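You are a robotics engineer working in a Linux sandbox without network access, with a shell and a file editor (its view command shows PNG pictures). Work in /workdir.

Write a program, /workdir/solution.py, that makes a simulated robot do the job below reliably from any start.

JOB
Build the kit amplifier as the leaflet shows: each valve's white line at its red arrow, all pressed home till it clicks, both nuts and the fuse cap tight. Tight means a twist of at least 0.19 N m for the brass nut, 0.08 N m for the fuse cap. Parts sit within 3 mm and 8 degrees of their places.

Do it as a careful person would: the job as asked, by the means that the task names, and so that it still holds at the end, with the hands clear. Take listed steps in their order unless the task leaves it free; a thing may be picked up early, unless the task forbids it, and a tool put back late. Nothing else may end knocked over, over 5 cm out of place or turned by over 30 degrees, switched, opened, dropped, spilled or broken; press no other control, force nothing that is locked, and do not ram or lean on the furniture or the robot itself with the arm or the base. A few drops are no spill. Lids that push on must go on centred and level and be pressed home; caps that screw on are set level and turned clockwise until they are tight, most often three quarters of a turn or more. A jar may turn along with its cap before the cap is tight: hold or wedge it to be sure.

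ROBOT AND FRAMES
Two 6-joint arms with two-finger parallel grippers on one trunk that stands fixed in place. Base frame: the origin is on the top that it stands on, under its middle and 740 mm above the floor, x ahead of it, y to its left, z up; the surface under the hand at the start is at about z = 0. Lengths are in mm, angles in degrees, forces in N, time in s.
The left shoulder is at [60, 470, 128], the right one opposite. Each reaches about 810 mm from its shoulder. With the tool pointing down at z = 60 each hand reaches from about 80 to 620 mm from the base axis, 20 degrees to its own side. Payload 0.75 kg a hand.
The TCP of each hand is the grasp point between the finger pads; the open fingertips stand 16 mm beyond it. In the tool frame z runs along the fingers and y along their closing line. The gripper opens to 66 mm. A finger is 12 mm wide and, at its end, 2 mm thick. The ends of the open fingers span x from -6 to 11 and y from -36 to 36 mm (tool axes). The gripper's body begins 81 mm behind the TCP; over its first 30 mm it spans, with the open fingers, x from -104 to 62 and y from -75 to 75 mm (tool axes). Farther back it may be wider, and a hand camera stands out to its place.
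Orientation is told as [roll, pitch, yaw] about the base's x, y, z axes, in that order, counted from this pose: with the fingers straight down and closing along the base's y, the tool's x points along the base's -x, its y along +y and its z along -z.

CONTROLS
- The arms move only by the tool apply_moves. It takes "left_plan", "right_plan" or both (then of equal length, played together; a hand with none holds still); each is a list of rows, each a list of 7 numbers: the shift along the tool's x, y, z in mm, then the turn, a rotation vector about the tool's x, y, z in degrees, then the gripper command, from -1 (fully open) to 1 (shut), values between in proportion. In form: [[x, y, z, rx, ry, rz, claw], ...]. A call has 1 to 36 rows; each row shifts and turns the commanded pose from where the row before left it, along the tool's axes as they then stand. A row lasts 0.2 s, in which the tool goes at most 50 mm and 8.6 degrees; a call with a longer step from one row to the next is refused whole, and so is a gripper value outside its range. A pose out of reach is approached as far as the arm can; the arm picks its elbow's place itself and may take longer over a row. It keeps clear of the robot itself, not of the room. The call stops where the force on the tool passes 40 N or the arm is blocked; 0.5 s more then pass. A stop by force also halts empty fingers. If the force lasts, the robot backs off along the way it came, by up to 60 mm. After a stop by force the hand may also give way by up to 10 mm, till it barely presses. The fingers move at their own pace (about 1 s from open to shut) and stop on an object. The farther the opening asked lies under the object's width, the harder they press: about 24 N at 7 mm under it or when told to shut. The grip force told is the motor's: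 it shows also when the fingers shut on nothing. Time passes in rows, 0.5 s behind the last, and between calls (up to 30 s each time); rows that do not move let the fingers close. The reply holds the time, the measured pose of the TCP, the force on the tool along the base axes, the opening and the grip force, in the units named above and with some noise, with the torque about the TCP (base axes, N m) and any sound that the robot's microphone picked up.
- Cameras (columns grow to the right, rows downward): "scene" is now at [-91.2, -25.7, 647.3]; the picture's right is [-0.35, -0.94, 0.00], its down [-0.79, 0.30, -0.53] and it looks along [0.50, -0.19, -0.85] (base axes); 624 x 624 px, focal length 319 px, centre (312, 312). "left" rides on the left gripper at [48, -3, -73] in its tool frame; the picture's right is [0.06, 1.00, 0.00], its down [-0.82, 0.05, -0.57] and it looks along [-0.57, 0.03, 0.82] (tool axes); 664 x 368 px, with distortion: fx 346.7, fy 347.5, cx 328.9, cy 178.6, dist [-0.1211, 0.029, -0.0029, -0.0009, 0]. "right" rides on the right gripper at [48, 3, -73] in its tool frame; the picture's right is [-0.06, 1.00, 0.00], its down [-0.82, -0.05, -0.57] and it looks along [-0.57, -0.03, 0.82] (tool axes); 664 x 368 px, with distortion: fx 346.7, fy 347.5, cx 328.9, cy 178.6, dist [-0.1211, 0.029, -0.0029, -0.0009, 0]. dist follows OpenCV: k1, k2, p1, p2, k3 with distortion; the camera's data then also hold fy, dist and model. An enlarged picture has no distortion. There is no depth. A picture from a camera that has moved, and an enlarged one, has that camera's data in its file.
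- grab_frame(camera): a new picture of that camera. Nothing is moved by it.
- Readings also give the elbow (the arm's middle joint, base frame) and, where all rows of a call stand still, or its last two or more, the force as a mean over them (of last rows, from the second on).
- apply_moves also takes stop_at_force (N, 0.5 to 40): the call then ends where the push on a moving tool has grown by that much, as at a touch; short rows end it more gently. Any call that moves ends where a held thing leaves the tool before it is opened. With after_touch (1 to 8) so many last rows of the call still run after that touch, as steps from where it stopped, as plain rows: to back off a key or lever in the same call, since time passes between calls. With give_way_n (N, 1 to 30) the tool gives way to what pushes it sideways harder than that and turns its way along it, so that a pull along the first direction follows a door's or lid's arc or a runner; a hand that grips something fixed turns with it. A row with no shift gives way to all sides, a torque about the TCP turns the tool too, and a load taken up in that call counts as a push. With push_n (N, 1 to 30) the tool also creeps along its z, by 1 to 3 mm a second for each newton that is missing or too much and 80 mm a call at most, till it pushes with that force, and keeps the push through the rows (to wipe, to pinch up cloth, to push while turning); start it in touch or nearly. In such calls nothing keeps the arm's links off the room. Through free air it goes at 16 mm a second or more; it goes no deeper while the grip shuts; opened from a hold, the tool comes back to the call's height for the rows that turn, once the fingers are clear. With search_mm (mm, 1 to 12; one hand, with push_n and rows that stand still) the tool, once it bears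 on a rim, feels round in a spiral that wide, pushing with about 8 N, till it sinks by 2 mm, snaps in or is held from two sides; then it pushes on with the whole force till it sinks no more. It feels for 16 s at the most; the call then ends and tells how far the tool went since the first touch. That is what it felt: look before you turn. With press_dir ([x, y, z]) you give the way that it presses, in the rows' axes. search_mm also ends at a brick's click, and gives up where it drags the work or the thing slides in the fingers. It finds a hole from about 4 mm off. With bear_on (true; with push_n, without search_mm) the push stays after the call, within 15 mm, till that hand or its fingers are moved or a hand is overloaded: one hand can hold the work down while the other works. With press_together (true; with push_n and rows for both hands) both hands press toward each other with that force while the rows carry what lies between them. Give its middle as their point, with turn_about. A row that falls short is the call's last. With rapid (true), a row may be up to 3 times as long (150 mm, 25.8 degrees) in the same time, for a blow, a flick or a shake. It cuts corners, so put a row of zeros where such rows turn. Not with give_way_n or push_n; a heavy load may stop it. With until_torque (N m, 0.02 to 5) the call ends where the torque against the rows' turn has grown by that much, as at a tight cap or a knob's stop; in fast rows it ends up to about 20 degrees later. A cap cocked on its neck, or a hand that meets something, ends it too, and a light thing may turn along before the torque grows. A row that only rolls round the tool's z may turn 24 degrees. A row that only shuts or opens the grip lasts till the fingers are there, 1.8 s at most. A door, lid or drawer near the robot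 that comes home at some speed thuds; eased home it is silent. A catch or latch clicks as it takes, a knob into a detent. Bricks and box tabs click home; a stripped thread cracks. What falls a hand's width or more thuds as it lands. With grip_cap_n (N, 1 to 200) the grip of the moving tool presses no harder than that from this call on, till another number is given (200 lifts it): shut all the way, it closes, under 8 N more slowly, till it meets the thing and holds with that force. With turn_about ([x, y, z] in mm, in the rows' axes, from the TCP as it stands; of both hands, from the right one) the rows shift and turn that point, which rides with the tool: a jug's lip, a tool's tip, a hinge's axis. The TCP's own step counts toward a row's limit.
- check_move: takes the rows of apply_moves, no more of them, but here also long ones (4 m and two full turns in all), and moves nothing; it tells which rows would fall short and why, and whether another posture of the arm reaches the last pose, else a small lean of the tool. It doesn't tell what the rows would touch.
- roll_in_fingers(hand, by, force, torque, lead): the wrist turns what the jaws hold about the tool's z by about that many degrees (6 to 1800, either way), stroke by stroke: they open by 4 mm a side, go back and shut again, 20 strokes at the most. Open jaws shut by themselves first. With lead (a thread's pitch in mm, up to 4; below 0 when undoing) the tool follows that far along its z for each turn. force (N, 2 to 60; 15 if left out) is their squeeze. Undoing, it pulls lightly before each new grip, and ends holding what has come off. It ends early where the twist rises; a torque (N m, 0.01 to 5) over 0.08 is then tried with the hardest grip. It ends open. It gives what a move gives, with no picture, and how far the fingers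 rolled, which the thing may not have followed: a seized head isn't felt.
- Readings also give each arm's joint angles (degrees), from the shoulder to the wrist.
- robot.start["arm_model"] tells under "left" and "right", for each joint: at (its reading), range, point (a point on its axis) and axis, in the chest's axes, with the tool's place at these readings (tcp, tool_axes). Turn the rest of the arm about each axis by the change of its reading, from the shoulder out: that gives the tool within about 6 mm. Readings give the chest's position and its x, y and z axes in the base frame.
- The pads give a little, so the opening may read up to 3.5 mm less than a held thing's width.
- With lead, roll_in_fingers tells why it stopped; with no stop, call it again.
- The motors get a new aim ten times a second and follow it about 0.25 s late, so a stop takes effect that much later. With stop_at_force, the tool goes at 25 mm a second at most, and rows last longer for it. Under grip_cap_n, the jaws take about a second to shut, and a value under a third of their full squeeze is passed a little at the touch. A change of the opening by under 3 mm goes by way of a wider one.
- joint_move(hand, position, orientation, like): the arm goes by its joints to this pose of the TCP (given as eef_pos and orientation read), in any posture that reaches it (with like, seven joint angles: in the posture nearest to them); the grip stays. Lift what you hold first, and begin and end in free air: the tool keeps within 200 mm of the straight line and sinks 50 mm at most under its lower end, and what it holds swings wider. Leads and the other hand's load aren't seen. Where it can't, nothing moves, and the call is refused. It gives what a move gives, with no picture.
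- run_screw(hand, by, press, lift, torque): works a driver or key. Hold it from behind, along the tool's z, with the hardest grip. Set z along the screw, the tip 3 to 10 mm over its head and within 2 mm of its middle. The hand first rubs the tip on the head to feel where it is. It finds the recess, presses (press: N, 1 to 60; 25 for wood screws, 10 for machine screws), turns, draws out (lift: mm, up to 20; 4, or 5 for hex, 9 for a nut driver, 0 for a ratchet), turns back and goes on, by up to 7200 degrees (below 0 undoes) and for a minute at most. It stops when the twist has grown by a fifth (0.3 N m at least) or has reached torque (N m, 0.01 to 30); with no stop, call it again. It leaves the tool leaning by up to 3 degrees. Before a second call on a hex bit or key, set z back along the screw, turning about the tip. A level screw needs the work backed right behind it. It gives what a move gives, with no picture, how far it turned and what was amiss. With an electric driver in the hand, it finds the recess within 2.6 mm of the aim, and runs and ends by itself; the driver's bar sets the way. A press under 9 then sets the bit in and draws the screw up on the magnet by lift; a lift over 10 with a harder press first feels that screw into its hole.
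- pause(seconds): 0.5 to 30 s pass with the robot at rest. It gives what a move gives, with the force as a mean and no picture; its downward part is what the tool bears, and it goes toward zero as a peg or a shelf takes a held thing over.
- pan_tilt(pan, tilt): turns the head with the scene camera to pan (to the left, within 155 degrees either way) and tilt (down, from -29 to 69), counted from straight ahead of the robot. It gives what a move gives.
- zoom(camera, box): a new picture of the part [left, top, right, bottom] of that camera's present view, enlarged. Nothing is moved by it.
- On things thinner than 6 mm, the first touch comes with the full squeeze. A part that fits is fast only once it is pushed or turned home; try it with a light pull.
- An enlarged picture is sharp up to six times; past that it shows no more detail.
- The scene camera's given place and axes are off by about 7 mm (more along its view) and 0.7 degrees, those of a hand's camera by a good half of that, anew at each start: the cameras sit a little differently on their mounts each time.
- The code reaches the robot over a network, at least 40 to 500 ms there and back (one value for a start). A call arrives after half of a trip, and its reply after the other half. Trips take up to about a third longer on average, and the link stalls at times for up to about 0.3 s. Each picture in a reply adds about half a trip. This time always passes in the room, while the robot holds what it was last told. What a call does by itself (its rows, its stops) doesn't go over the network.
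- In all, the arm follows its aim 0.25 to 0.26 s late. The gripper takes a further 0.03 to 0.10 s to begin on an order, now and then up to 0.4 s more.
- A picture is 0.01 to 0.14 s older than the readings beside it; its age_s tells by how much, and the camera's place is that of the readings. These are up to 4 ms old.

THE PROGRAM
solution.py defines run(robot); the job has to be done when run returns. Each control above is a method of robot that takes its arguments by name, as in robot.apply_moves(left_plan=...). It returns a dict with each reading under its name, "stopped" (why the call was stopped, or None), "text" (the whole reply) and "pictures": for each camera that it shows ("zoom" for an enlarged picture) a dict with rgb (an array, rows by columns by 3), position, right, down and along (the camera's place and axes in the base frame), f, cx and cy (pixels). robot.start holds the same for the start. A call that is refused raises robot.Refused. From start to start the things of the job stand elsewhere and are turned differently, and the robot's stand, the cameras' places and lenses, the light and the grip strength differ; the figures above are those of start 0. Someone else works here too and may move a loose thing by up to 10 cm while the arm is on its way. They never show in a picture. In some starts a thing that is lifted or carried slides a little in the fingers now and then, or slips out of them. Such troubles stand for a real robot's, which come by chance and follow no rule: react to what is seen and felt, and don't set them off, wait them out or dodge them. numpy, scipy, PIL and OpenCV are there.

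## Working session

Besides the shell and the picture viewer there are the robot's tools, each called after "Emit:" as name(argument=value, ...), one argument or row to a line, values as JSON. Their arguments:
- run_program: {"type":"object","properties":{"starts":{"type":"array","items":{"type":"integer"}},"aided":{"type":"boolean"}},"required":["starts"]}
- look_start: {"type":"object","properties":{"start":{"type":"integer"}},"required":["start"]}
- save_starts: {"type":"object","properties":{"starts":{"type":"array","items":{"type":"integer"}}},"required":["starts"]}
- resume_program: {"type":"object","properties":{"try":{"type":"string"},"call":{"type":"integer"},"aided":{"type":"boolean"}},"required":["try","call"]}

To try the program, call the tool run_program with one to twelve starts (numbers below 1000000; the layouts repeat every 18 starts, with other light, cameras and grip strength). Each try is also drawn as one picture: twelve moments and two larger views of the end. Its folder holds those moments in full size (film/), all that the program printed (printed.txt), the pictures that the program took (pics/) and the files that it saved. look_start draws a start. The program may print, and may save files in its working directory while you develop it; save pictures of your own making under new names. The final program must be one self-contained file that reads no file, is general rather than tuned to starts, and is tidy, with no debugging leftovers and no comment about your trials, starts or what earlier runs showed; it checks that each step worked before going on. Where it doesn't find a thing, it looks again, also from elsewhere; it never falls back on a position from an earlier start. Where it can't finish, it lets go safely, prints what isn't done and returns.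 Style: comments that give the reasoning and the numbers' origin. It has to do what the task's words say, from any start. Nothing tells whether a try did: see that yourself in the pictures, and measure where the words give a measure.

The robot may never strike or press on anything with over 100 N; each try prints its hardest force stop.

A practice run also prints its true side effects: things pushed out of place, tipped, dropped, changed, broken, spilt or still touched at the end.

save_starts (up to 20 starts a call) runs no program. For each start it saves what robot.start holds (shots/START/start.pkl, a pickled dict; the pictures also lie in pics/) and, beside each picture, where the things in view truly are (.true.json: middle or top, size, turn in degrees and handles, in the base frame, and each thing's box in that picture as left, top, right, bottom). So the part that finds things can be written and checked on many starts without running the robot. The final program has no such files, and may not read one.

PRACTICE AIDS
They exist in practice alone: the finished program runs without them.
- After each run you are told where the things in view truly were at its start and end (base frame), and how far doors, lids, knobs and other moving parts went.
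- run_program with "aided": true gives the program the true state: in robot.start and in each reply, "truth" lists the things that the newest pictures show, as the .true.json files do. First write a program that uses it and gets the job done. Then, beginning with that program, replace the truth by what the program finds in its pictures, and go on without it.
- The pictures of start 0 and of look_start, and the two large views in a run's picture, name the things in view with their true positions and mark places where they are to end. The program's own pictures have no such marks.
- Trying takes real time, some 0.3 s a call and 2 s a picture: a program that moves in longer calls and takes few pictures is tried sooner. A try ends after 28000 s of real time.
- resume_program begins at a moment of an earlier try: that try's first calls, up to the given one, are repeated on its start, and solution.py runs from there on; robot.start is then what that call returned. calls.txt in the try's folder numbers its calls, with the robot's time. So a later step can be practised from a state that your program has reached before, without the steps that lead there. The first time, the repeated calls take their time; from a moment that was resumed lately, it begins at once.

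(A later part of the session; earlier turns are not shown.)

Emit:
run_program(
  starts=[6,7,16],
)

```text
start 6: the program ran to its end; ended at 197 s after 91 calls; force stops 0; side effects: none; picture: runs/007_start6/film.png
truly, at the start (base frame, mm): amplifier chassis middle [250.0, -67.0, 54.0], turned -88.0 degrees; output transformer middle [424.0, 224.0, 22.0], turned 126.0 degrees; output transformer middle [330.0, 169.0, 22.0], turned -29.0 degrees; brass nut middle [169.0, 138.0, 7.0], turned 31.0 degrees; brass nut middle [169.0, 232.0, 7.0], turned 28.0 degrees; plug-in capacitor middle [399.0, 94.0, 29.0], turned -31.0 degrees; plug-in capacitor middle [89.0, 130.0, 29.0], turned 55.0 degrees; rectifier valve middle [498.0, -351.0, 51.0], turned 13.0 degrees; small valve middle [260.0, -289.0, 37.0], turned -110.0 degrees; small valve middle [308.0, -379.0, 19.0], turned -120.0 degrees; valve shield middle [146.0, -369.0, 24.0], turned -102.0 degrees; valve shield middle [4.0, -130.0, 24.0], turned -120.0 degrees; power valve middle [412.0, -335.0, 48.0], turned 58.0 degrees; power valve middle [296.0, -501.0, 48.0], turned -153.0 degrees; fuse cap middle [209.0, -486.0, 15.0], turned -76.0 degrees; pointer knob middle [89.0, 326.0, 10.0], turned 43.0 degrees
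truly, at the end (base frame, mm): amplifier chassis middle [250.0, -67.0, 54.0], turned -88.0 degrees; output transformer middle [424.0, 224.0, 22.0], turned 126.0 degrees; output transformer middle [330.0, 169.0, 22.0], turned -29.0 degrees; brass nut middle [169.0, 138.0, 7.0], turned 31.0 degrees; brass nut middle [169.0, 232.0, 7.0], turned 28.0 degrees; plug-in capacitor middle [399.0, 94.0, 29.0], turned -31.0 degrees; plug-in capacitor middle [89.0, 130.0, 29.0], turned 55.0 degrees; rectifier valve middle [498.0, -351.0, 51.0], turned 13.0 degrees; small valve middle [260.0, -289.0, 37.0], turned -110.0 degrees; small valve middle [308.0, -379.0, 19.0], turned -120.0 degrees; valve shield middle [146.0, -369.0, 24.0], turned -102.0 degrees; valve shield middle [4.0, -130.0, 24.0], turned -120.0 degrees; power valve middle [412.0, -335.0, 48.0], turned 58.0 degrees; power valve middle [296.0, -501.0, 48.0], turned -153.0 degrees; fuse cap middle [209.0, -486.0, 15.0], turned -76.0 degrees; pointer knob middle [89.0, 326.0, 10.0], turned 43.0 degrees
0.    0.21  0.2 ]
 push [-0.52 -0.71 -0.17 -0.   -0.14 -0.64]
  rest [-0.48 -0.72 -0.21 -0.03 -0.18 -0.59]
 push [ 0.33 -0.27 -0.91  0.09  0.12  0.44]
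  rest [ 0.24 -0.28 -0.81  0.11  0.14  0.35]
follow [-0.42 -0.39 -0.48  0.03  0.02 -0.4 ]
again [-0.24 -0.21 -0.28 -0.05  0.07 -0.21] [ 0.91  1.03  2.34  0.05  0.42 -0.02]
again [ 0.06 -0.06 -0.4  -0.11  0.15 -0.01] [ 0.99 -0.11  2.33 -0.04  0.32  0.08]
again [-0.18 -0.11 -0.38  0.08  0.13 -0.05] [ 1.04  0.25  2.41  0.16  0.33 -0.13]
  long [-0.23 -0.18 -0.43  0.02  0.07 -0.11]
arrive [ 0.08 -0.78 -1.07 -0.01  0.35  0.24]
 push [ 0.05 -0.63 -0.67  0.25 -0.23  0.2 ]
  rest [ 0.04 -0.64 -0.64  0.21 -0.17  0.19]
 push [-0.07 -2.15  0.09 -0.18 -0.33 -0.19]
  rest [-0.02 -2.01 -0.08 -0.23 -0.21 -0.16]
 push [ 0.06 -0.54 -0.76  0.29  0.14 -0.04]
  rest [ 0.03 -0.6  -0.65  0.28  0.09 -0.07]
follow [ 0.18 -1.39 -0.91  0.12  0.32 -0.06]
again [-0.09 -1.09 -0.57 -0.06 -0.2   0.03] [ 0.56  1.44 12.69 -0.94  1.6  -0.13]
again [-0.02 -0.93 -0.82  0.12  0.2   0.05] [ 0.63  0.12 12.53 -0.63  1.41 -0.05]
again [-0.02 -0.96 -0.85 -0.02  0.09  0.02] [ 0.84  0.69 12.97 -0.84  1.51 -0.04]
  long [ 0.03 -1.01 -0.66 -0.02 -0.05  0.06]
arrive [-0.22 -0.71 -0.53  0.11  0.17 -0.31]
 push [ 0.23 -0.06 -1.07  0.09  0.32 -0.08]
  rest [ 0.19 -0.06 -0.98  0.07  0.33 -0.01]
 push [-0.16 -0.87 -0.05 -0.02 -0.23 -0.21]
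  rest [-0.13 -0.83 -0.13 -0.01 -0.2  -0.28]
 push [ 0.55 -0.06 -1.02  0.04  0.11  0.32]
  rest [ 0.43 -0.11 -0.87  0.13  0.05  0.19]
follow [-0.21 -0.32 -0.55  0.14  0.1  -0.21]
again [-0.17 -0.19 -0.22 -0.01 -0.21  0.03] [ 1.19  1.05  1.97 -0.15  0.6  -0.2 ]
again [-0.03 -0.17 -0.21  0.1   0.11 -0.13] [ 0.28 -0.15  1.84  0.04  0.29  0.08]
again [-0.09 -0.25 -0.18  0.09 -0.16 -0.  ] [ 0.92  0.32  2.05 -0.05  0.6  -0.1 ]
  long [ 0.01 -0.34 -0.25  0.05 -0.23  0.1 ]
arrive [-0.03 -1.02 -0.48  0.11 -0.06 -0.21]
 push [ 0.2  -0.84 -0.39  0.2  -0.12  0.12]
  rest [ 0.18 -0.88 -0.34  0.2  -0.13  0.1 ]
 push [-0.36 -1.77 -0.55 -0.09  0.14 -0.29]
  rest [-0.32 -1.7  -0.61 -0.09  0.13 -0.26]
 push [ 0.16 -0.54 -1.04  0.3   0.18  0.14]
  rest [ 0.12 -0.52 -1.05  0.35  0.26  0.12]
follow [ 0.19 -1.11 -1.34  0.08  0.35 -0.06]
again [ 0.08 -1.06 -0.76 -0.24 -0.02  0.04] [ 1.05 -0.43 13.46  0.67  1.74  0.  ]
again [ 0.05 -1.04 -0.44  0.12 -0.08 -0.03] [-0.01 -1.01 11.67  0.85  1.33  0.1 ]
again [ 0.07 -1.01 -0.25 -0.24  0.08  0.01] [-0.42  0.5  10.33  0.35  1.15  0.01]
  long [ 0.08 -1.05 -0.35 -0.2   0.09  0.04]
real 186.14590668678284

start 7: the program ran to its end; ended at 210 s after 91 calls; force stops 0; side effects: none; picture: runs/007_start7/film.png
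truly, at the start (base frame, mm): amplifier chassis middle [303.0, -8.0, 54.0], turned -90.0 degrees; output transformer middle [93.0, 88.0, 22.0], turned 91.0 degrees; output transformer middle [512.0, 348.0, 22.0], turned -40.0 degrees; fuse middle [310.0, -371.0, 20.0], turned -90.0 degrees; brass nut middle [54.0, 147.0, 7.0], turned -82.0 degrees; brass nut middle [205.0, 210.0, 7.0], turned 98.0 degrees; plug-in capacitor middle [117.0, 9.0, 29.0], turned -94.0 degrees; plug-in capacitor middle [227.0, 386.0, 29.0], turned 114.0 degrees; rectifier valve middle [525.0, -282.0, 51.0], turned -23.0 degrees; small valve middle [285.0, -205.0, 29.0], turned 179.0 degrees; small valve middle [357.0, -267.0, 19.0], turned -4.0 degrees; valve shield middle [206.0, -451.0, 24.0], turned 43.0 degrees; valve shield middle [449.0, -127.0, 24.0], turned 16.0 degrees; power valve middle [455.0, -229.0, 48.0], turned 177.0 degrees; power valve middle [395.0, -371.0, 53.0], turned -125.0 degrees; fuse cap middle [217.0, -332.0, 15.0], turned -54.0 degrees
truly, at the end (base frame, mm): amplifier chassis middle [303.0, -8.0, 54.0], turned -90.0 degrees; output transformer middle [93.0, 88.0, 22.0], turned 91.0 degrees; output transformer middle [512.0, 348.0, 22.0], turned -40.0 degrees; fuse middle [310.0, -371.0, 20.0], turned -90.0 degrees; brass nut middle [54.0, 147.0, 7.0], turned -82.0 degrees; brass nut middle [205.0, 210.0, 7.0], turned 98.0 degrees; plug-in capacitor middle [117.0, 9.0, 29.0], turned -94.0 degrees; plug-in capacitor middle [227.0, 386.0, 29.0], turned 114.0 degrees; rectifier valve middle [525.0, -282.0, 51.0], turned -23.0 degrees; small valve middle [285.0, -205.0, 29.0], turned 179.0 degrees; small valve middle [357.0, -267.0, 19.0], turned -4.0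 degrees; valve shield middle [206.0, -451.0, 24.0], turned 43.0 degrees; valve shield middle [449.0, -127.0, 24.0], turned 16.0 degrees; power valve middle [455.0, -229.0, 48.0], turned 177.0 degrees; power valve middle [395.0, -371.0, 53.0], turned -125.0 degrees; fuse cap middle [217.0, -332.0, 15.0], turned -54.0 degrees
 0.15  0.34  0.44]
 push [-0.07 -1.18  0.15 -0.19 -0.29 -0.04]
  rest [ 0.04 -0.95 -0.06 -0.27 -0.18  0.07]
 push [ 0.2  -0.01 -1.37  0.2   0.34  0.34]
  rest [ 0.16 -0.04 -1.19  0.23  0.3   0.3 ]
follow [-0.06 -0.56 -0.65  0.17  0.14  0.07]
again [ 0.01 -0.29 -0.66 -0.28  0.13  0.19] [ 2.04  0.45  4.69 -0.08  0.86 -0.14]
again [ 0.05 -0.27 -0.6   0.13  0.03  0.08] [ 1.79 -1.15  4.28  0.33  0.79 -0.04]
again [ 0.01 -0.31 -0.52 -0.06  0.06 -0.04] [ 1.55 -0.19  4.08  0.12  0.77  0.06]
  long [ 0.05 -0.33 -0.55 -0.06  0.1   0.  ]
arrive [-0.06 -0.87 -0.66  0.25 -0.29 -0.03]
 push [ 0.09 -0.29 -1.46  0.3   0.14  0.51]
  rest [ 0.08 -0.36 -1.28  0.26  0.12  0.5 ]
 push [-0.32 -2.09 -0.06 -0.1  -0.23 -0.35]
  rest [-0.29 -1.99 -0.17 -0.1  -0.21 -0.32]
 push [ 0.09 -0.45 -1.22  0.25  0.16  0.3 ]
  rest [ 0.07 -0.59 -0.92  0.25  0.01  0.27]
follow [ 0.11 -1.39 -0.8   0.24  0.16  0.03]
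again [-0.11 -1.36 -0.44 -0.15  0.14  0.06] [-1.23  1.05 14.61 -0.93  1.4  -0.2 ]
again [-0.01 -1.32 -0.47  0.16 -0.07  0.1 ] [ 0.43 -0.28 14.3  -0.75  1.71 -0.09]
again [ 0.01 -1.27 -0.46 -0.06  0.34 -0.2 ] [-1.06 -0.44 13.91 -0.72  1.21  0.2 ]
  long [-0.07 -1.24 -0.58  0.02  0.24 -0.27]
arrive [ 0.05 -0.72 -0.8  -0.08  0.01  0.36]
 push [ 0.02  0.   -1.17  0.28  0.24  0.15]
  rest [-0.   -0.04 -1.05  0.25  0.26  0.12]
 push [-0.27 -0.93  0.06 -0.   -0.3  -0.11]
  rest [-0.24 -0.86 -0.08 -0.   -0.24 -0.09]
 push [ 0.14 -0.19 -1.1   0.25  0.15  0.26]
  rest [ 0.04 -0.19 -1.    0.31  0.17  0.16]
follow [-0.22 -0.3  -0.66  0.04  0.32 -0.03]
again [-0.22 -0.24 -0.53  0.01 -0.11 -0.01] [ 1.95  1.43  3.77 -0.2   0.85 -0.22]
again [ 0.06 -0.18 -0.44  0.08  0.2   0.16] [ 0.95 -0.33  3.07 -0.02  0.43 -0.11]
again [-0.34 -0.11 -0.34  0.07  0.01 -0.23] [ 0.88  1.48  2.27 -0.03  0.45 -0.12]
  long [-0.2  -0.14 -0.55 -0.02  0.22 -0.1 ]
arrive [-0.14 -1.17 -0.26 -0.07 -0.38 -0.29]
 push [-0.   -0.92 -0.39  0.24 -0.22  0.39]
  rest [-0.01 -0.89 -0.4   0.19 -0.11  0.37]
 push [-0.37 -2.4   0.59 -0.05 -0.47 -0.45]
  rest [-0.34 -2.28  0.47 -0.05 -0.46 -0.42]
 push [ 0.06 -0.97 -0.12  0.21 -0.45  0.05]
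  rest [ 0.05 -0.95 -0.12  0.17 -0.34  0.03]
follow [ 0.18 -1.8  -0.01  0.35 -0.05  0.07]
again [-0.   -1.82  0.13  0.02 -0.14 -0.15] [-1.4   0.67 15.83  0.9   1.61  0.15]
again [-0.01 -1.66 -0.37  0.13 -0.06  0.05] [-0.42 -0.15 16.85  1.11  1.79 -0.04]
again [ 0.01 -1.33 -0.19  0.02 -0.09  0.05] [-0.46  0.08 12.92  0.79  1.4  -0.04]
  long [-0.02 -1.35 -0.13  0.12 -0.17  0.04]
real 191.6491003036499

start 16: the program ran to its end; ended at 187 s after 91 calls; force stops 0; side effects: none; picture: runs/007_start16/film.png
truly, at the start (base frame, mm): amplifier chassis middle [259.0, -37.0, 54.0], turned -2.0 degrees; output transformer middle [290.0, 350.0, 22.0], turned -149.0 degrees; output transformer middle [97.0, 230.0, 22.0], turned 165.0 degrees; fuse middle [310.0, -371.0, 20.0], turned -90.0 degrees; brass nut middle [244.0, 114.0, 7.0], turned -109.0 degrees; brass nut middle [202.0, 181.0, 7.0], turned -61.0 degrees; plug-in capacitor middle [435.0, 165.0, 29.0], turned -17.0 degrees; plug-in capacitor middle [363.0, 416.0, 29.0], turned -169.0 degrees; rectifier valve middle [395.0, -305.0, 57.0], turned -75.0 degrees; small valve middle [194.0, -223.0, 29.0], turned -49.0 degrees; small valve middle [286.0, -180.0, 29.0], turned 83.0 degrees; valve shield middle [87.0, -288.0, 24.0], turned -125.0 degrees; valve shield middle [206.0, -497.0, 24.0], turned 7.0 degrees; power valve middle [352.0, -181.0, 48.0], turned -24.0 degrees; power valve middle [474.0, -355.0, 48.0], turned -24.0 degrees; fuse cap middle [273.0, -453.0, 15.0], turned 178.0 degrees
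truly, at the end (base frame, mm): amplifier chassis middle [259.0, -37.0, 54.0], turned -2.0 degrees; output transformer middle [290.0, 350.0, 22.0], turned -149.0 degrees; output transformer middle [97.0, 230.0, 22.0], turned 165.0 degrees; fuse middle [310.0, -371.0, 20.0], turned -90.0 degrees; brass nut middle [244.0, 114.0, 7.0], turned -109.0 degrees; brass nut middle [202.0, 181.0, 7.0], turned -61.0 degrees; plug-in capacitor middle [435.0, 165.0, 29.0], turned -17.0 degrees; plug-in capacitor middle [363.0, 416.0, 29.0], turned -169.0 degrees; rectifier valve middle [395.0, -305.0, 57.0], turned -75.0 degrees; small valve middle [194.0, -223.0, 29.0], turned -49.0 degrees; small valve middle [286.0, -180.0, 29.0], turned 83.0 degrees; valve shield middle [87.0, -288.0, 24.0], turned -125.0 degrees; valve shield middle [206.0, -497.0, 24.0], turned 7.0 degrees; power valve middle [352.0, -181.0, 48.0], turned -24.0 degrees; power valve middle [474.0, -355.0, 48.0], turned -24.0 degrees; fuse cap middle [273.0, -453.0, 15.0], turned 178.0 degrees
-0.01 -0.94  0.15 -0.04  0.27]
 push [ 0.19 -0.66 -0.15 -0.21 -0.24  0.27]
  rest [ 0.15 -0.63 -0.23 -0.1  -0.2   0.21]
 push [ 0.24 -0.02 -1.1   0.19  0.21  0.55]
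  rest [ 0.26 -0.07 -0.96  0.1   0.15  0.58]
follow [ 0.05 -0.65 -0.2   0.16 -0.18  0.  ]
again [ 0.03 -0.58  0.01 -0.18 -0.16  0.02] [-0.08  0.53  2.47  0.    0.75  0.03]
again [-0.02 -0.39 -0.08  0.26  0.24 -0.09] [-1.18 -0.57  2.11  0.31  0.16  0.04]
again [ 0.02 -0.4  -0.11 -0.15 -0.13  0.01] [0.49 0.32 2.28 0.   0.65 0.03]
  long [ 0.11 -0.35 -0.28 -0.18 -0.1   0.1 ]
arrive [-0.08 -1.05 -0.53 -0.07 -0.18 -0.19]
 push [ 0.08  0.08 -2.18  0.27  0.89  0.22]
  rest [ 0.06 -0.01 -2.01  0.27  0.8   0.19]
 push [-0.19 -2.01 -0.12 -0.02 -0.04 -0.18]
  rest [-0.17 -1.92 -0.18 -0.02 -0.06 -0.16]
 push [ 0.19 -0.68 -0.78 -0.    0.12  0.25]
  rest [ 0.16 -0.79 -0.56 -0.    0.01  0.21]
follow [ 0.18 -1.88 -0.3   0.26  0.02  0.12]
again [-0.15 -1.76  0.49 -0.07 -0.27 -0.16] [-2.6   0.43 13.39 -0.79  1.32 -0.  ]
again [-0.08 -1.75  0.09  0.07 -0.14 -0.07] [-1.5  -0.23 15.37 -0.8   1.62  0.  ]
again [-0.1  -1.34 -0.93 -0.02  0.42 -0.1 ] [-0.6   0.73 16.87 -0.9   1.62  0.  ]
  long [-0.06 -1.22 -1.02 -0.02  0.39 -0.06]
arrive [-0.42 -0.58 -0.59  0.01 -0.04 -0.15]
 push [ 0.22 -0.16 -0.76  0.1  -0.13  0.33]
  rest [ 0.19 -0.25 -0.61  0.1  -0.2   0.29]
 push [-0.22 -0.6  -0.18 -0.33 -0.35  0.01]
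  rest [-0.19 -0.54 -0.29 -0.33 -0.3   0.04]
 push [ 0.03 -0.14 -0.86  0.07 -0.05 -0.06]
  rest [ 0.03 -0.13 -0.78  0.05 -0.04 -0.06]
follow [-0.07 -0.18 -0.77  0.03  0.06 -0.1 ]
again [-0.13 -0.19 -0.35 -0.02 -0.15 -0.14] [ 1.53  1.02  2.66 -0.19  0.67  0.02]
again [-0.06 -0.17 -0.24  0.12 -0.04 -0.1 ] [0.92 0.08 1.97 0.01 0.46 0.02]
again [-0.03 -0.15 -0.26 -0.2  -0.02 -0.13] [ 0.71  1.    2.02 -0.29  0.37  0.13]
  long [-0.06 -0.2  -0.38 -0.15 -0.05 -0.17]
arrive [-0.25 -1.32  0.15  0.02 -0.69 -0.46]
 push [-0.18 -0.8  -0.32  0.07 -0.22 -0.01]
  rest [-0.18 -0.8  -0.35 -0.02 -0.14 -0.02]
 push [-0.1  -1.83 -0.34 -0.27 -0.1  -0.22]
  rest [-0.07 -1.75 -0.41 -0.27 -0.11 -0.19]
 push [ 0.19 -0.24 -1.43 -0.02  0.15  0.15]
  rest [ 0.21 -0.27 -1.35 -0.11  0.15  0.15]
follow [ 0.18 -1.   -1.61  0.07  0.43  0.03]
again [-0.06 -0.93 -0.56 -0.31  0.08  0.05] [ 1.04  1.27 11.29  0.4   1.39 -0.16]
again [-0.03 -1.   -0.35  0.   -0.12  0.03] [ 0.44  0.11 10.85  0.7   1.29 -0.06]
again [-0.   -0.91 -0.04 -0.07 -0.02  0.05] [-0.53  0.58  8.43  0.4   0.89 -0.06]
  long [-0.01 -1.02  0.02 -0.08 -0.2   0.04]
real 171.1096897125244
```

```bash
cd /workdir; ls; wc -l src/*.py dev/*.py
```

```text
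build.py
dev
mont.py
pics
runs
shots
solution.py
src
start0
tmp
   87 src/10_geometry.py
  219 src/20_edges.py
   84 src/30_chassis.py
  236 src/40_arm.py
   94 dev/ba0.py
   24 dev/ba1.py
   21 dev/cam0.py
   15 dev/e1.py
   53 dev/e_base.py
   16 dev/hooks.py
   25 dev/kin0.py
   29 dev/kin1.py
  626 dev/lib.py
    9 dev/t1.py
   32 dev/x0.py
 1570 total
```

```bash
cd /workdir; cat src/10_geometry.py src/20_edges.py src/30_chassis.py
```

```text
"""Builds the kit amplifier in the order of its leaflet."""
import cv2
import numpy as np
from scipy.spatial.transform import Rotation

cv2.setNumThreads(1)

# Lengths are in mm and angles in degrees. A pose is a 4 x 4 matrix; a twist is a shift and a
# rotation vector, six numbers in all.

EX, EY, EZ = np.eye(3)


class Trouble(Exception):
    """A step did not work; the caller tries again or gives the part up."""


def frame(axes=None, at=(0, 0, 0)):
    pose = np.eye(4)
    pose[:3, 3] = at
    if axes is not None:
        pose[:3, :3] = axes
    return pose


def shift(x=0, y=0, z=0):
    return frame(at=(x, y, z))


def turn(axis, degrees):
    """A turn about the x, y or z axis (0, 1, 2)."""
    i, j = (axis + 1) % 3, (axis + 2) % 3
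    pose = np.eye(4)
    pose[i, i] = pose[j, j] = np.cos(np.radians(degrees))
    pose[j, i] = np.sin(np.radians(degrees))
    pose[i, j] = -pose[j, i]
    return pose


def twist(x):
    return frame(cv2.Rodrigues(np.radians(np.asarray(x[3:], float)))[0], x[:3])


def untwist(pose):
    return np.r_[pose[:3, 3], Rotation.from_matrix(pose[:3, :3]).as_rotvec(degrees=True)]


def inverse(pose):
    return frame(pose[:3, :3].T, -pose[:3, 3] @ pose[:3, :3])


def put(pose, points):
    return np.asarray(points, float) @ pose[:3, :3].T + pose[:3, 3]


def between(a, b, share):
    return a @ twist(share * untwist(inverse(a) @ b))


def length(v):
    return np.linalg.norm(v, axis=-1)


def unit(v):
    return v / (length(v)[..., None] + 1e-12)


def heading(v):
    return np.degrees(np.arctan2(v[1], v[0]))


def wrap(degrees):
    return (degrees + 180) % 360 - 180


def angle(a, b):
    return np.degrees(np.arctan2(length(np.cross(a, b)), a @ b))


def lean(pose):
    """How far the z axis of a pose is off the vertical."""
    return angle(pose[:3, 2], EZ)


def derivative(function, x, step=0.01):
    at = function(x)
    return at, np.array([(function(x + d) - at) / step for d in step * np.eye(len(x))]).T


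# ---------------------------------------------------------------------------------------------
# Pictures, and fitting the edges of a known shape to them
# ---------------------------------------------------------------------------------------------

def stated_pose(picture):
    u, _, v = np.linalg.svd(np.array([picture["right"], picture["down"], picture["along"]]).T)
    return frame(u @ v, picture["position"])


class View:
    """A picture with the best known pose of its camera."""

    def __init__(self, picture, camera):
        self.camera = camera
        self.rgb = picture["rgb"]
        self.stated = self.pose = stated_pose(picture)
        self.focal = np.array([picture["f"], picture.get("fy", picture["f"])])
        self.centre = np.array([picture["cx"], picture["cy"]])
        self.lens = picture.get("dist")
        self.size = np.array(self.rgb.shape[1::-1])
        # The square root evens out contrast between sunlit and shaded places; the blur takes
        # the grain and the sharpening halos out.
        self.tone = cv2.GaussianBlur(np.sqrt(self.rgb.astype(np.float32) + 8) * 16, (0, 0), 0.8)
        self.covered = np.zeros(self.rgb.shape[:2], np.uint8)

    @property
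    def eye(self):
        return self.pose[:3, 3]

    def project(self, points):
        seen = put(inverse(self.pose), points)
        # Points far outside the picture are held back, as the lens formula folds over there.
        xy = np.clip(seen[..., :2] / np.maximum(seen[..., 2:], 1.0), -2, 2)
        if self.lens is not None:
            k1, k2, p1, p2, _ = self.lens
            x, y = xy[..., 0], xy[..., 1]
            r2 = x * x + y * y
            gain = 1 + k1 * r2 + k2 * r2 * r2
            xy = np.stack([x * gain + 2 * p1 * x * y + p2 * (r2 + 2 * x * x),
                           y * gain + p1 * (r2 + 2 * y * y) + 2 * p2 * x * y], -1)
        return xy * self.focal + self.centre

    def rays(self, pixels):
        xy = (np.asarray(pixels, float) - self.centre) / self.focal
        if self.lens is not None:
            xy = cv2.undistortPoints(xy.reshape(-1, 1, 2), np.eye(3), np.array(self.lens)
                                     ).reshape(xy.shape)
        return unit(np.concatenate([xy, np.ones_like(xy[..., :1])], -1)) @ self.pose[:3, :3].T

    def on_level(self, pixels, z):
        rays = self.rays(pixels)
        return self.eye + rays * (z - self.eye[2]) / np.minimum(rays[..., 2:], -0.05)

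    def scale(self, point):
        """Pixels to the millimetre at a point."""
        return self.focal[0] / max((point - self.eye) @ self.pose[:3, 2], 1.0)

    def shows(self, pixels, border=3):
        inside = ((pixels > border) & (pixels < self.size - 1 - border)).all(-1)
        at = np.clip(pixels, 0, self.size - 1).astype(int)
        return inside & (self.covered[at[..., 1], at[..., 0]] == 0)

    def cover(self, points):
        """Marks what a convex thing with these corners hides."""
        ahead = put(inverse(self.pose), points)[:, 2] > 5
        if ahead.sum() > 2:
            hull = cv2.convexHull(self.project(points[ahead]).round().astype(np.int32))
            cv2.fillConvexPoly(self.covered, hull, 1)

    def sample(self, pixels, image=None):
        at = np.atleast_2d(pixels).astype(np.float32)
        at = at if at.ndim == 3 else at[:, None]
        values = cv2.remap(self.tone if image is None else image, at[..., 0], at[..., 1],
                           cv2.INTER_LINEAR, borderMode=cv2.BORDER_REPLICATE)
        return values.reshape(pixels.shape[:-1] + (-1,))


# An outline is an array with a row for each sample of an edge: its place and the edge's way.

def arc(x, y, z, radius, count, start=0, end=360):
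    a = np.radians(start + (np.arange(count) + 0.5) / count * (end - start))
    c, s = np.cos(a), np.sin(a)
    return np.stack([x + radius * c, y + radius * s, z + 0 * c, -s, c, 0 * c], 1)


def stroke(a, b, count):
    a, b = np.array(a, float), np.array(b, float)
    share = (np.arange(count)[:, None] + 0.5) / count
    return np.hstack([a + share * (b - a), np.tile(unit(b - a), (count, 1))])


def moved(pose, outline):
    return np.hstack([put(pose, outline[:, :3]), outline[:, 3:] @ pose[:3, :3].T])


def behind(points, eye, pose, drums):
    """Which points are hidden by the drums (radius, foot, top) that stand on a pose's z axis."""
    local = inverse(pose)
    start, way = put(local, points), put(local, eye) - put(local, points)
    hidden = np.zeros(len(points), bool)
    rise = np.where(abs(way[:, 2]) < 1e-6, 1e-6, way[:, 2])
    nearest = -(start[:, :2] * way[:, :2]).sum(1) / ((way[:, :2] ** 2).sum(1) + 1e-9)
    for radius, foot, top in drums:
        a, b = (foot - start[:, 2]) / rise, (top - start[:, 2]) / rise
        low, high = np.maximum(np.minimum(a, b), 0), np.minimum(np.maximum(a, b), 1)
        at = start[:, :2] + np.clip(nearest, low, high)[:, None] * way[:, :2]
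        hidden |= (low < high) & (length(at) < radius)
    return hidden


def in_picture(view, outline):
    """Pixels and edge normals of an outline that is given in the base frame."""
    pixels = view.project(outline[:, :3])
    along = unit(view.project(outline[:, :3] + 0.1 * outline[:, 3:]) - pixels)
    return pixels, np.stack([-along[:, 1], along[:, 0]], 1)


def nearest_edges(view, pixels, normals, reach):
    """Offset along each normal to the most likely edge within reach, and that edge's weight."""
    steps = np.arange(-reach - 1, reach + 1.01, 0.5)
    lines = pixels[:, None] + steps[:, None] * normals[:, None]
    side = normals[:, None, ::-1] * (1.2, -1.2)
    profile = (view.sample(lines + side) + view.sample(lines - side)) / 2
    slope = length(profile[:, 2:] - profile[:, :-2])
    steps, middle = steps[2:-2], slope[:, 1:-1]
    peak = (middle >= slope[:, 2:]) & (middle > slope[:, :-2])
    # A strong edge counts no more than a clear one (slope 15), so that nearness decides.
    merit = peak * np.minimum(middle, 15) * np.exp(-0.5 * (steps / (0.6 * reach)) ** 2)
    row, best = np.arange(len(pixels)), merit.argmax(1)
    a, b, c = slope[row, best], slope[row, best + 1], slope[row, best + 2]
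    offset = steps[best] + np.clip(0.25 * (a - c) / np.minimum(a - 2 * b + c, -1e-6), -0.5, 0.5)
    return offset, np.clip((b - 2) / 8, 0, 1) * (merit.max(1) > 0)


class Fit:
    """A shape's pose fitted to the edges in some views.

    outline(view, pose) gives the edges that the view should show, in the shape's own frame.
    spread is how far the pose may lie from the guess: six deviations along the shape's axes,
    or their covariance. reaches are the search widths in pixels, one for each round.
    """

    def __init__(self, views, outline, guess, spread, reaches=(5, 4, 3, 2, 2), start=None):
        spread = np.asarray(spread, float)
        prior = np.diag(spread ** -2) if spread.ndim == 1 else np.linalg.inv(spread)
        self.pose = guess if start is None else start
        for reach in reaches:
            rows = np.vstack([self.measure(v, outline(v, self.pose), reach) for v in views])
            slopes, offsets, weights = rows[:, :6], rows[:, 6], rows[:, 7]
            drift, step = untwist(inverse(guess) @ self.pose), np.zeros(6)
            for _ in range(4):
                miss = offsets - slopes @ step
                robust = weights / (1 + (miss / (0.3 * reach)) ** 2) ** 2
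                # Neighbouring samples share their errors: each counts as good to 1 pixel only.
                self.information = slopes.T @ (robust[:, None] * slopes)
                step = np.linalg.solve(self.information + prior,
                                       slopes.T @ (robust * offsets) - prior @ drift)
            self.pose = self.pose @ twist(step)
        self.covariance = np.linalg.inv(self.information + prior)
        self.count = len(rows)
        self.hits = (weights * (abs(miss) < 0.9)).sum()
        self.support = self.hits / max(self.count, 1)

    def measure(self, view, outline, reach):
        placed = moved(self.pose, outline)
        pixels, normals = in_picture(view, placed)
        keep = view.shows(pixels)
        if not keep.any():
            return np.zeros((0, 8))
        offsets, weights = nearest_edges(view, pixels[keep], normals[keep], reach)
        slopes = np.stack([((view.project(placed[keep, :3] + 0.1 * axis) - pixels[keep])
                            * normals[keep]).sum(1) / 0.1 for axis in self.pose[:3, :3].T], 1)
        turning = np.radians(np.cross(outline[keep, :3], slopes))
        return np.column_stack([slopes, turning, offsets, weights])


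class EdgeMap:
    """Edge strength in eight directions over a window of a view, for sliding outlines over it."""

    def __init__(self, view, middle, half, shrink=1.0, blur=1.0):
        self.view, self.shrink = view, shrink
        side = int(2 * half / shrink) + 1
        self.corner = np.asarray(middle) - half
        grid = self.corner + shrink * np.stack(np.meshgrid(*[np.arange(side)] * 2), -1)
        tone = view.sample(grid)
        if shrink > 1.4:
            tone = (tone + sum(view.sample(grid + 0.4 * shrink * np.array(d))
                               for d in ((1, 0), (-1, 0), (0, 1), (0, -1)))) / 5
        dx, dy = cv2.Sobel(tone, -1, 1, 0) / 8, cv2.Sobel(tone, -1, 0, 1) / 8
        xx, xy, yy = (dx * dx).sum(2), (dx * dy).sum(2), (dy * dy).sum(2)
        turns = np.arange(8, dtype=np.float32)[:, None, None] * np.float32(np.pi / 8)
        c, s = np.cos(turns), np.sin(turns)
        power = c * c * xx + 2 * c * s * xy + s * s * yy
        # +1 on a clear edge of that direction, -1 on one across it, 0 on plain ground.
        self.maps = (2 * power - xx - yy) / (xx + yy + 6) * view.shows(grid, 1)
        for layer in self.maps:
            layer[:] = cv2.GaussianBlur(layer, (0, 0), blur)

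    def slide(self, outline, reach):
        """Mean agreement of an outline (base frame) for all shifts within reach pixels."""
        pixels, normals = in_picture(self.view, outline)
        layers = np.round(np.arctan2(normals[:, 1], normals[:, 0]) * 8 / np.pi).astype(int) % 8
        n, side = int(reach / self.shrink), self.maps.shape[1]
        spots = np.round((pixels - self.corner) / self.shrink).astype(int) - n
        total = np.zeros((2 * n + 1, 2 * n + 1), np.float32)
        for layer, (x, y) in zip(layers, spots):
            x0, y0 = max(x, 0), max(y, 0)
            x1, y1 = min(x + 2 * n + 1, side), min(y + 2 * n + 1, side)
            if x0 < x1 and y0 < y1:
                total[y0 - y:y1 - y, x0 - x:x1 - x] += self.maps[layer, y0:y1, x0:x1]
        return total / max(len(outline), 1)

    def best(self, outline, reach):
        """The best agreement and the shift in pixels that gives it."""
        scores = self.slide(outline, reach)
        y, x = np.unravel_index(scores.argmax(), scores.shape)
        return scores[y, x], (np.array([x, y]) - len(scores) // 2) * self.shrink


# ---------------------------------------------------------------------------------------------
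# The chassis. Its frame lies on the table under its middle, x along it, y toward the back row.
# All sizes of the kit were measured in camera pictures taken from several sides.
# ---------------------------------------------------------------------------------------------

PLATE = 50.0
STUDS = [(-113.85, 58.5), (113.85, 58.5)]
CAPACITOR_SOCKETS = [(-53.4, 62.6), (53.4, 62.6)]
RECTIFIER_SOCKET = (0.0, 56.6)
POWER_SOCKETS = [(-100.7, -12.0), (100.7, -12.0)]
SMALL_SOCKETS = [(-35.3, -8.0), (35.3, -8.0)]
SHAFTS = [(-29.1, -65.2), (29.1, -65.2)]
LAMP, FUSE_HOLDER = (-116.0, -67.5), (116.0, -67.5)

# Sockets: place, outer radius, height, radius of the hole, distance of the red arrow's tip.
SOCKETS = ([(at, 14.9, 8.7, 8.4, None) for at in CAPACITOR_SOCKETS]
           + [(at, 18.0, 10.7, 9.5, 21.1) for at in POWER_SOCKETS + [RECTIFIER_SOCKET]]
           + [(at, 11.5, 7.7, 6.0, 14.5) for at in SMALL_SOCKETS])


def flat_marks():
    """Edges of the chassis that look the same from every side."""
    edges = [arc(*LAMP, PLATE + 0.5, 9.5, 16)]
    for (x, y), radius, height, hole, arrow in SOCKETS:
        edges.append(arc(x, y, PLATE + height, radius, int(2 * radius)))
        edges.append(arc(x, y, PLATE + height, hole, 14, *((-30, 210) if arrow else (0, 360))))
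        if arrow:
            tip, left, right = [(x + dx, y - arrow - dy, PLATE)
                                for dx, dy in ((0, 0), (-3.26, 5.3), (3.26, 5.3))]
            edges += [stroke(tip, left, 3), stroke(left, right, 3), stroke(right, tip, 3)]
    for side in (-1, 1):
        edges += [arc(side * 143.75, y, PLATE + 0.5, 2.1, 6) for y in (-89, 15, 89)]
        edges += [stroke((side * 150, -90, PLATE), (side * 150, 90, PLATE), 16),
                  stroke((-145, side * 95, PLATE), (145, side * 95, PLATE), 24)]
    return np.vstack(edges)


FLAT_MARKS = flat_marks()


def chassis_outline(eye):
    """The bare chassis's edges as seen from a point in its own frame."""
    edges = [FLAT_MARKS]
    for at, radius in [s[:2] for s in SOCKETS] + [(FUSE_HOLDER, 10.3)]:
        facing = heading(eye[:2] - at)
        edges.append(arc(*at, PLATE, radius, 10, facing - 60, facing + 60))
    for at in STUDS:
        across = 2.93 * unit(np.cross(eye - (*at, 0), EZ))
        edges += [stroke((*at, PLATE + 5) + s * across, (*at, 90) + s * across, 8) for s in (-1, 1)]
    return np.vstack(edges)


def chassis_candidates(view):
    """Rough poses of the chassis, the likeliest first, by matching a sketch of its top."""
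    step = 2.5
    x, y = np.meshgrid(np.arange(-100, 650, step), np.arange(-560, 460, step))
    pixels = view.project(np.stack([x, y, 0 * x + PLATE + 8], -1))
    top = view.sample(pixels, cv2.GaussianBlur(view.tone, (0, 0), 0.4 * step * view.scale(300 * EX)))
    # The blue channel sets the grey plate off against the wood; fine detail counts most.
    top = top[..., 2] - 0.7 * cv2.GaussianBlur(top[..., 2], (0, 0), 6)
    side = 2 * int(185 / step) + 1
    sketch = np.zeros((side, side), np.float32)

    def spot(at):
        return tuple(int(round(16 * (v / step + side // 2))) for v in at)

    cv2.rectangle(sketch, spot((-150, -95)), spot((150, 95)), 0.5, -1, shift=4)
    for at, radius, _, hole, arrow in SOCKETS:
        shade = 0.0 if not arrow else 0.35 if at == RECTIFIER_SOCKET else 1.0
        cv2.circle(sketch, spot(at), int(16 * radius / step), shade, -1, shift=4)
        cv2.circle(sketch, spot(at), int(16 * hole / step), -0.2, -1, shift=4)
    cv2.circle(sketch, spot(FUSE_HOLDER), int(16 * 10 / step), -0.2, -1, shift=4)
    sketch = cv2.GaussianBlur(sketch, (0, 0), 0.8)
    sketch -= 0.7 * cv2.GaussianBlur(sketch, (0, 0), 6)
    found = []
    for yaw in range(0, 360, 3):
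        turned = cv2.warpAffine(sketch, cv2.getRotationMatrix2D((side // 2,) * 2, -yaw, 1),
                                (side, side))
        _, score, _, (i, j) = cv2.minMaxLoc(cv2.matchTemplate(top, turned, cv2.TM_CCORR))
        middle = j + side // 2, i + side // 2
        found.append((score, shift(x[middle], y[middle]) @ turn(2, yaw)))
    return [pose for _, pose in sorted(found, key=lambda entry: -entry[0])[:4]]
```

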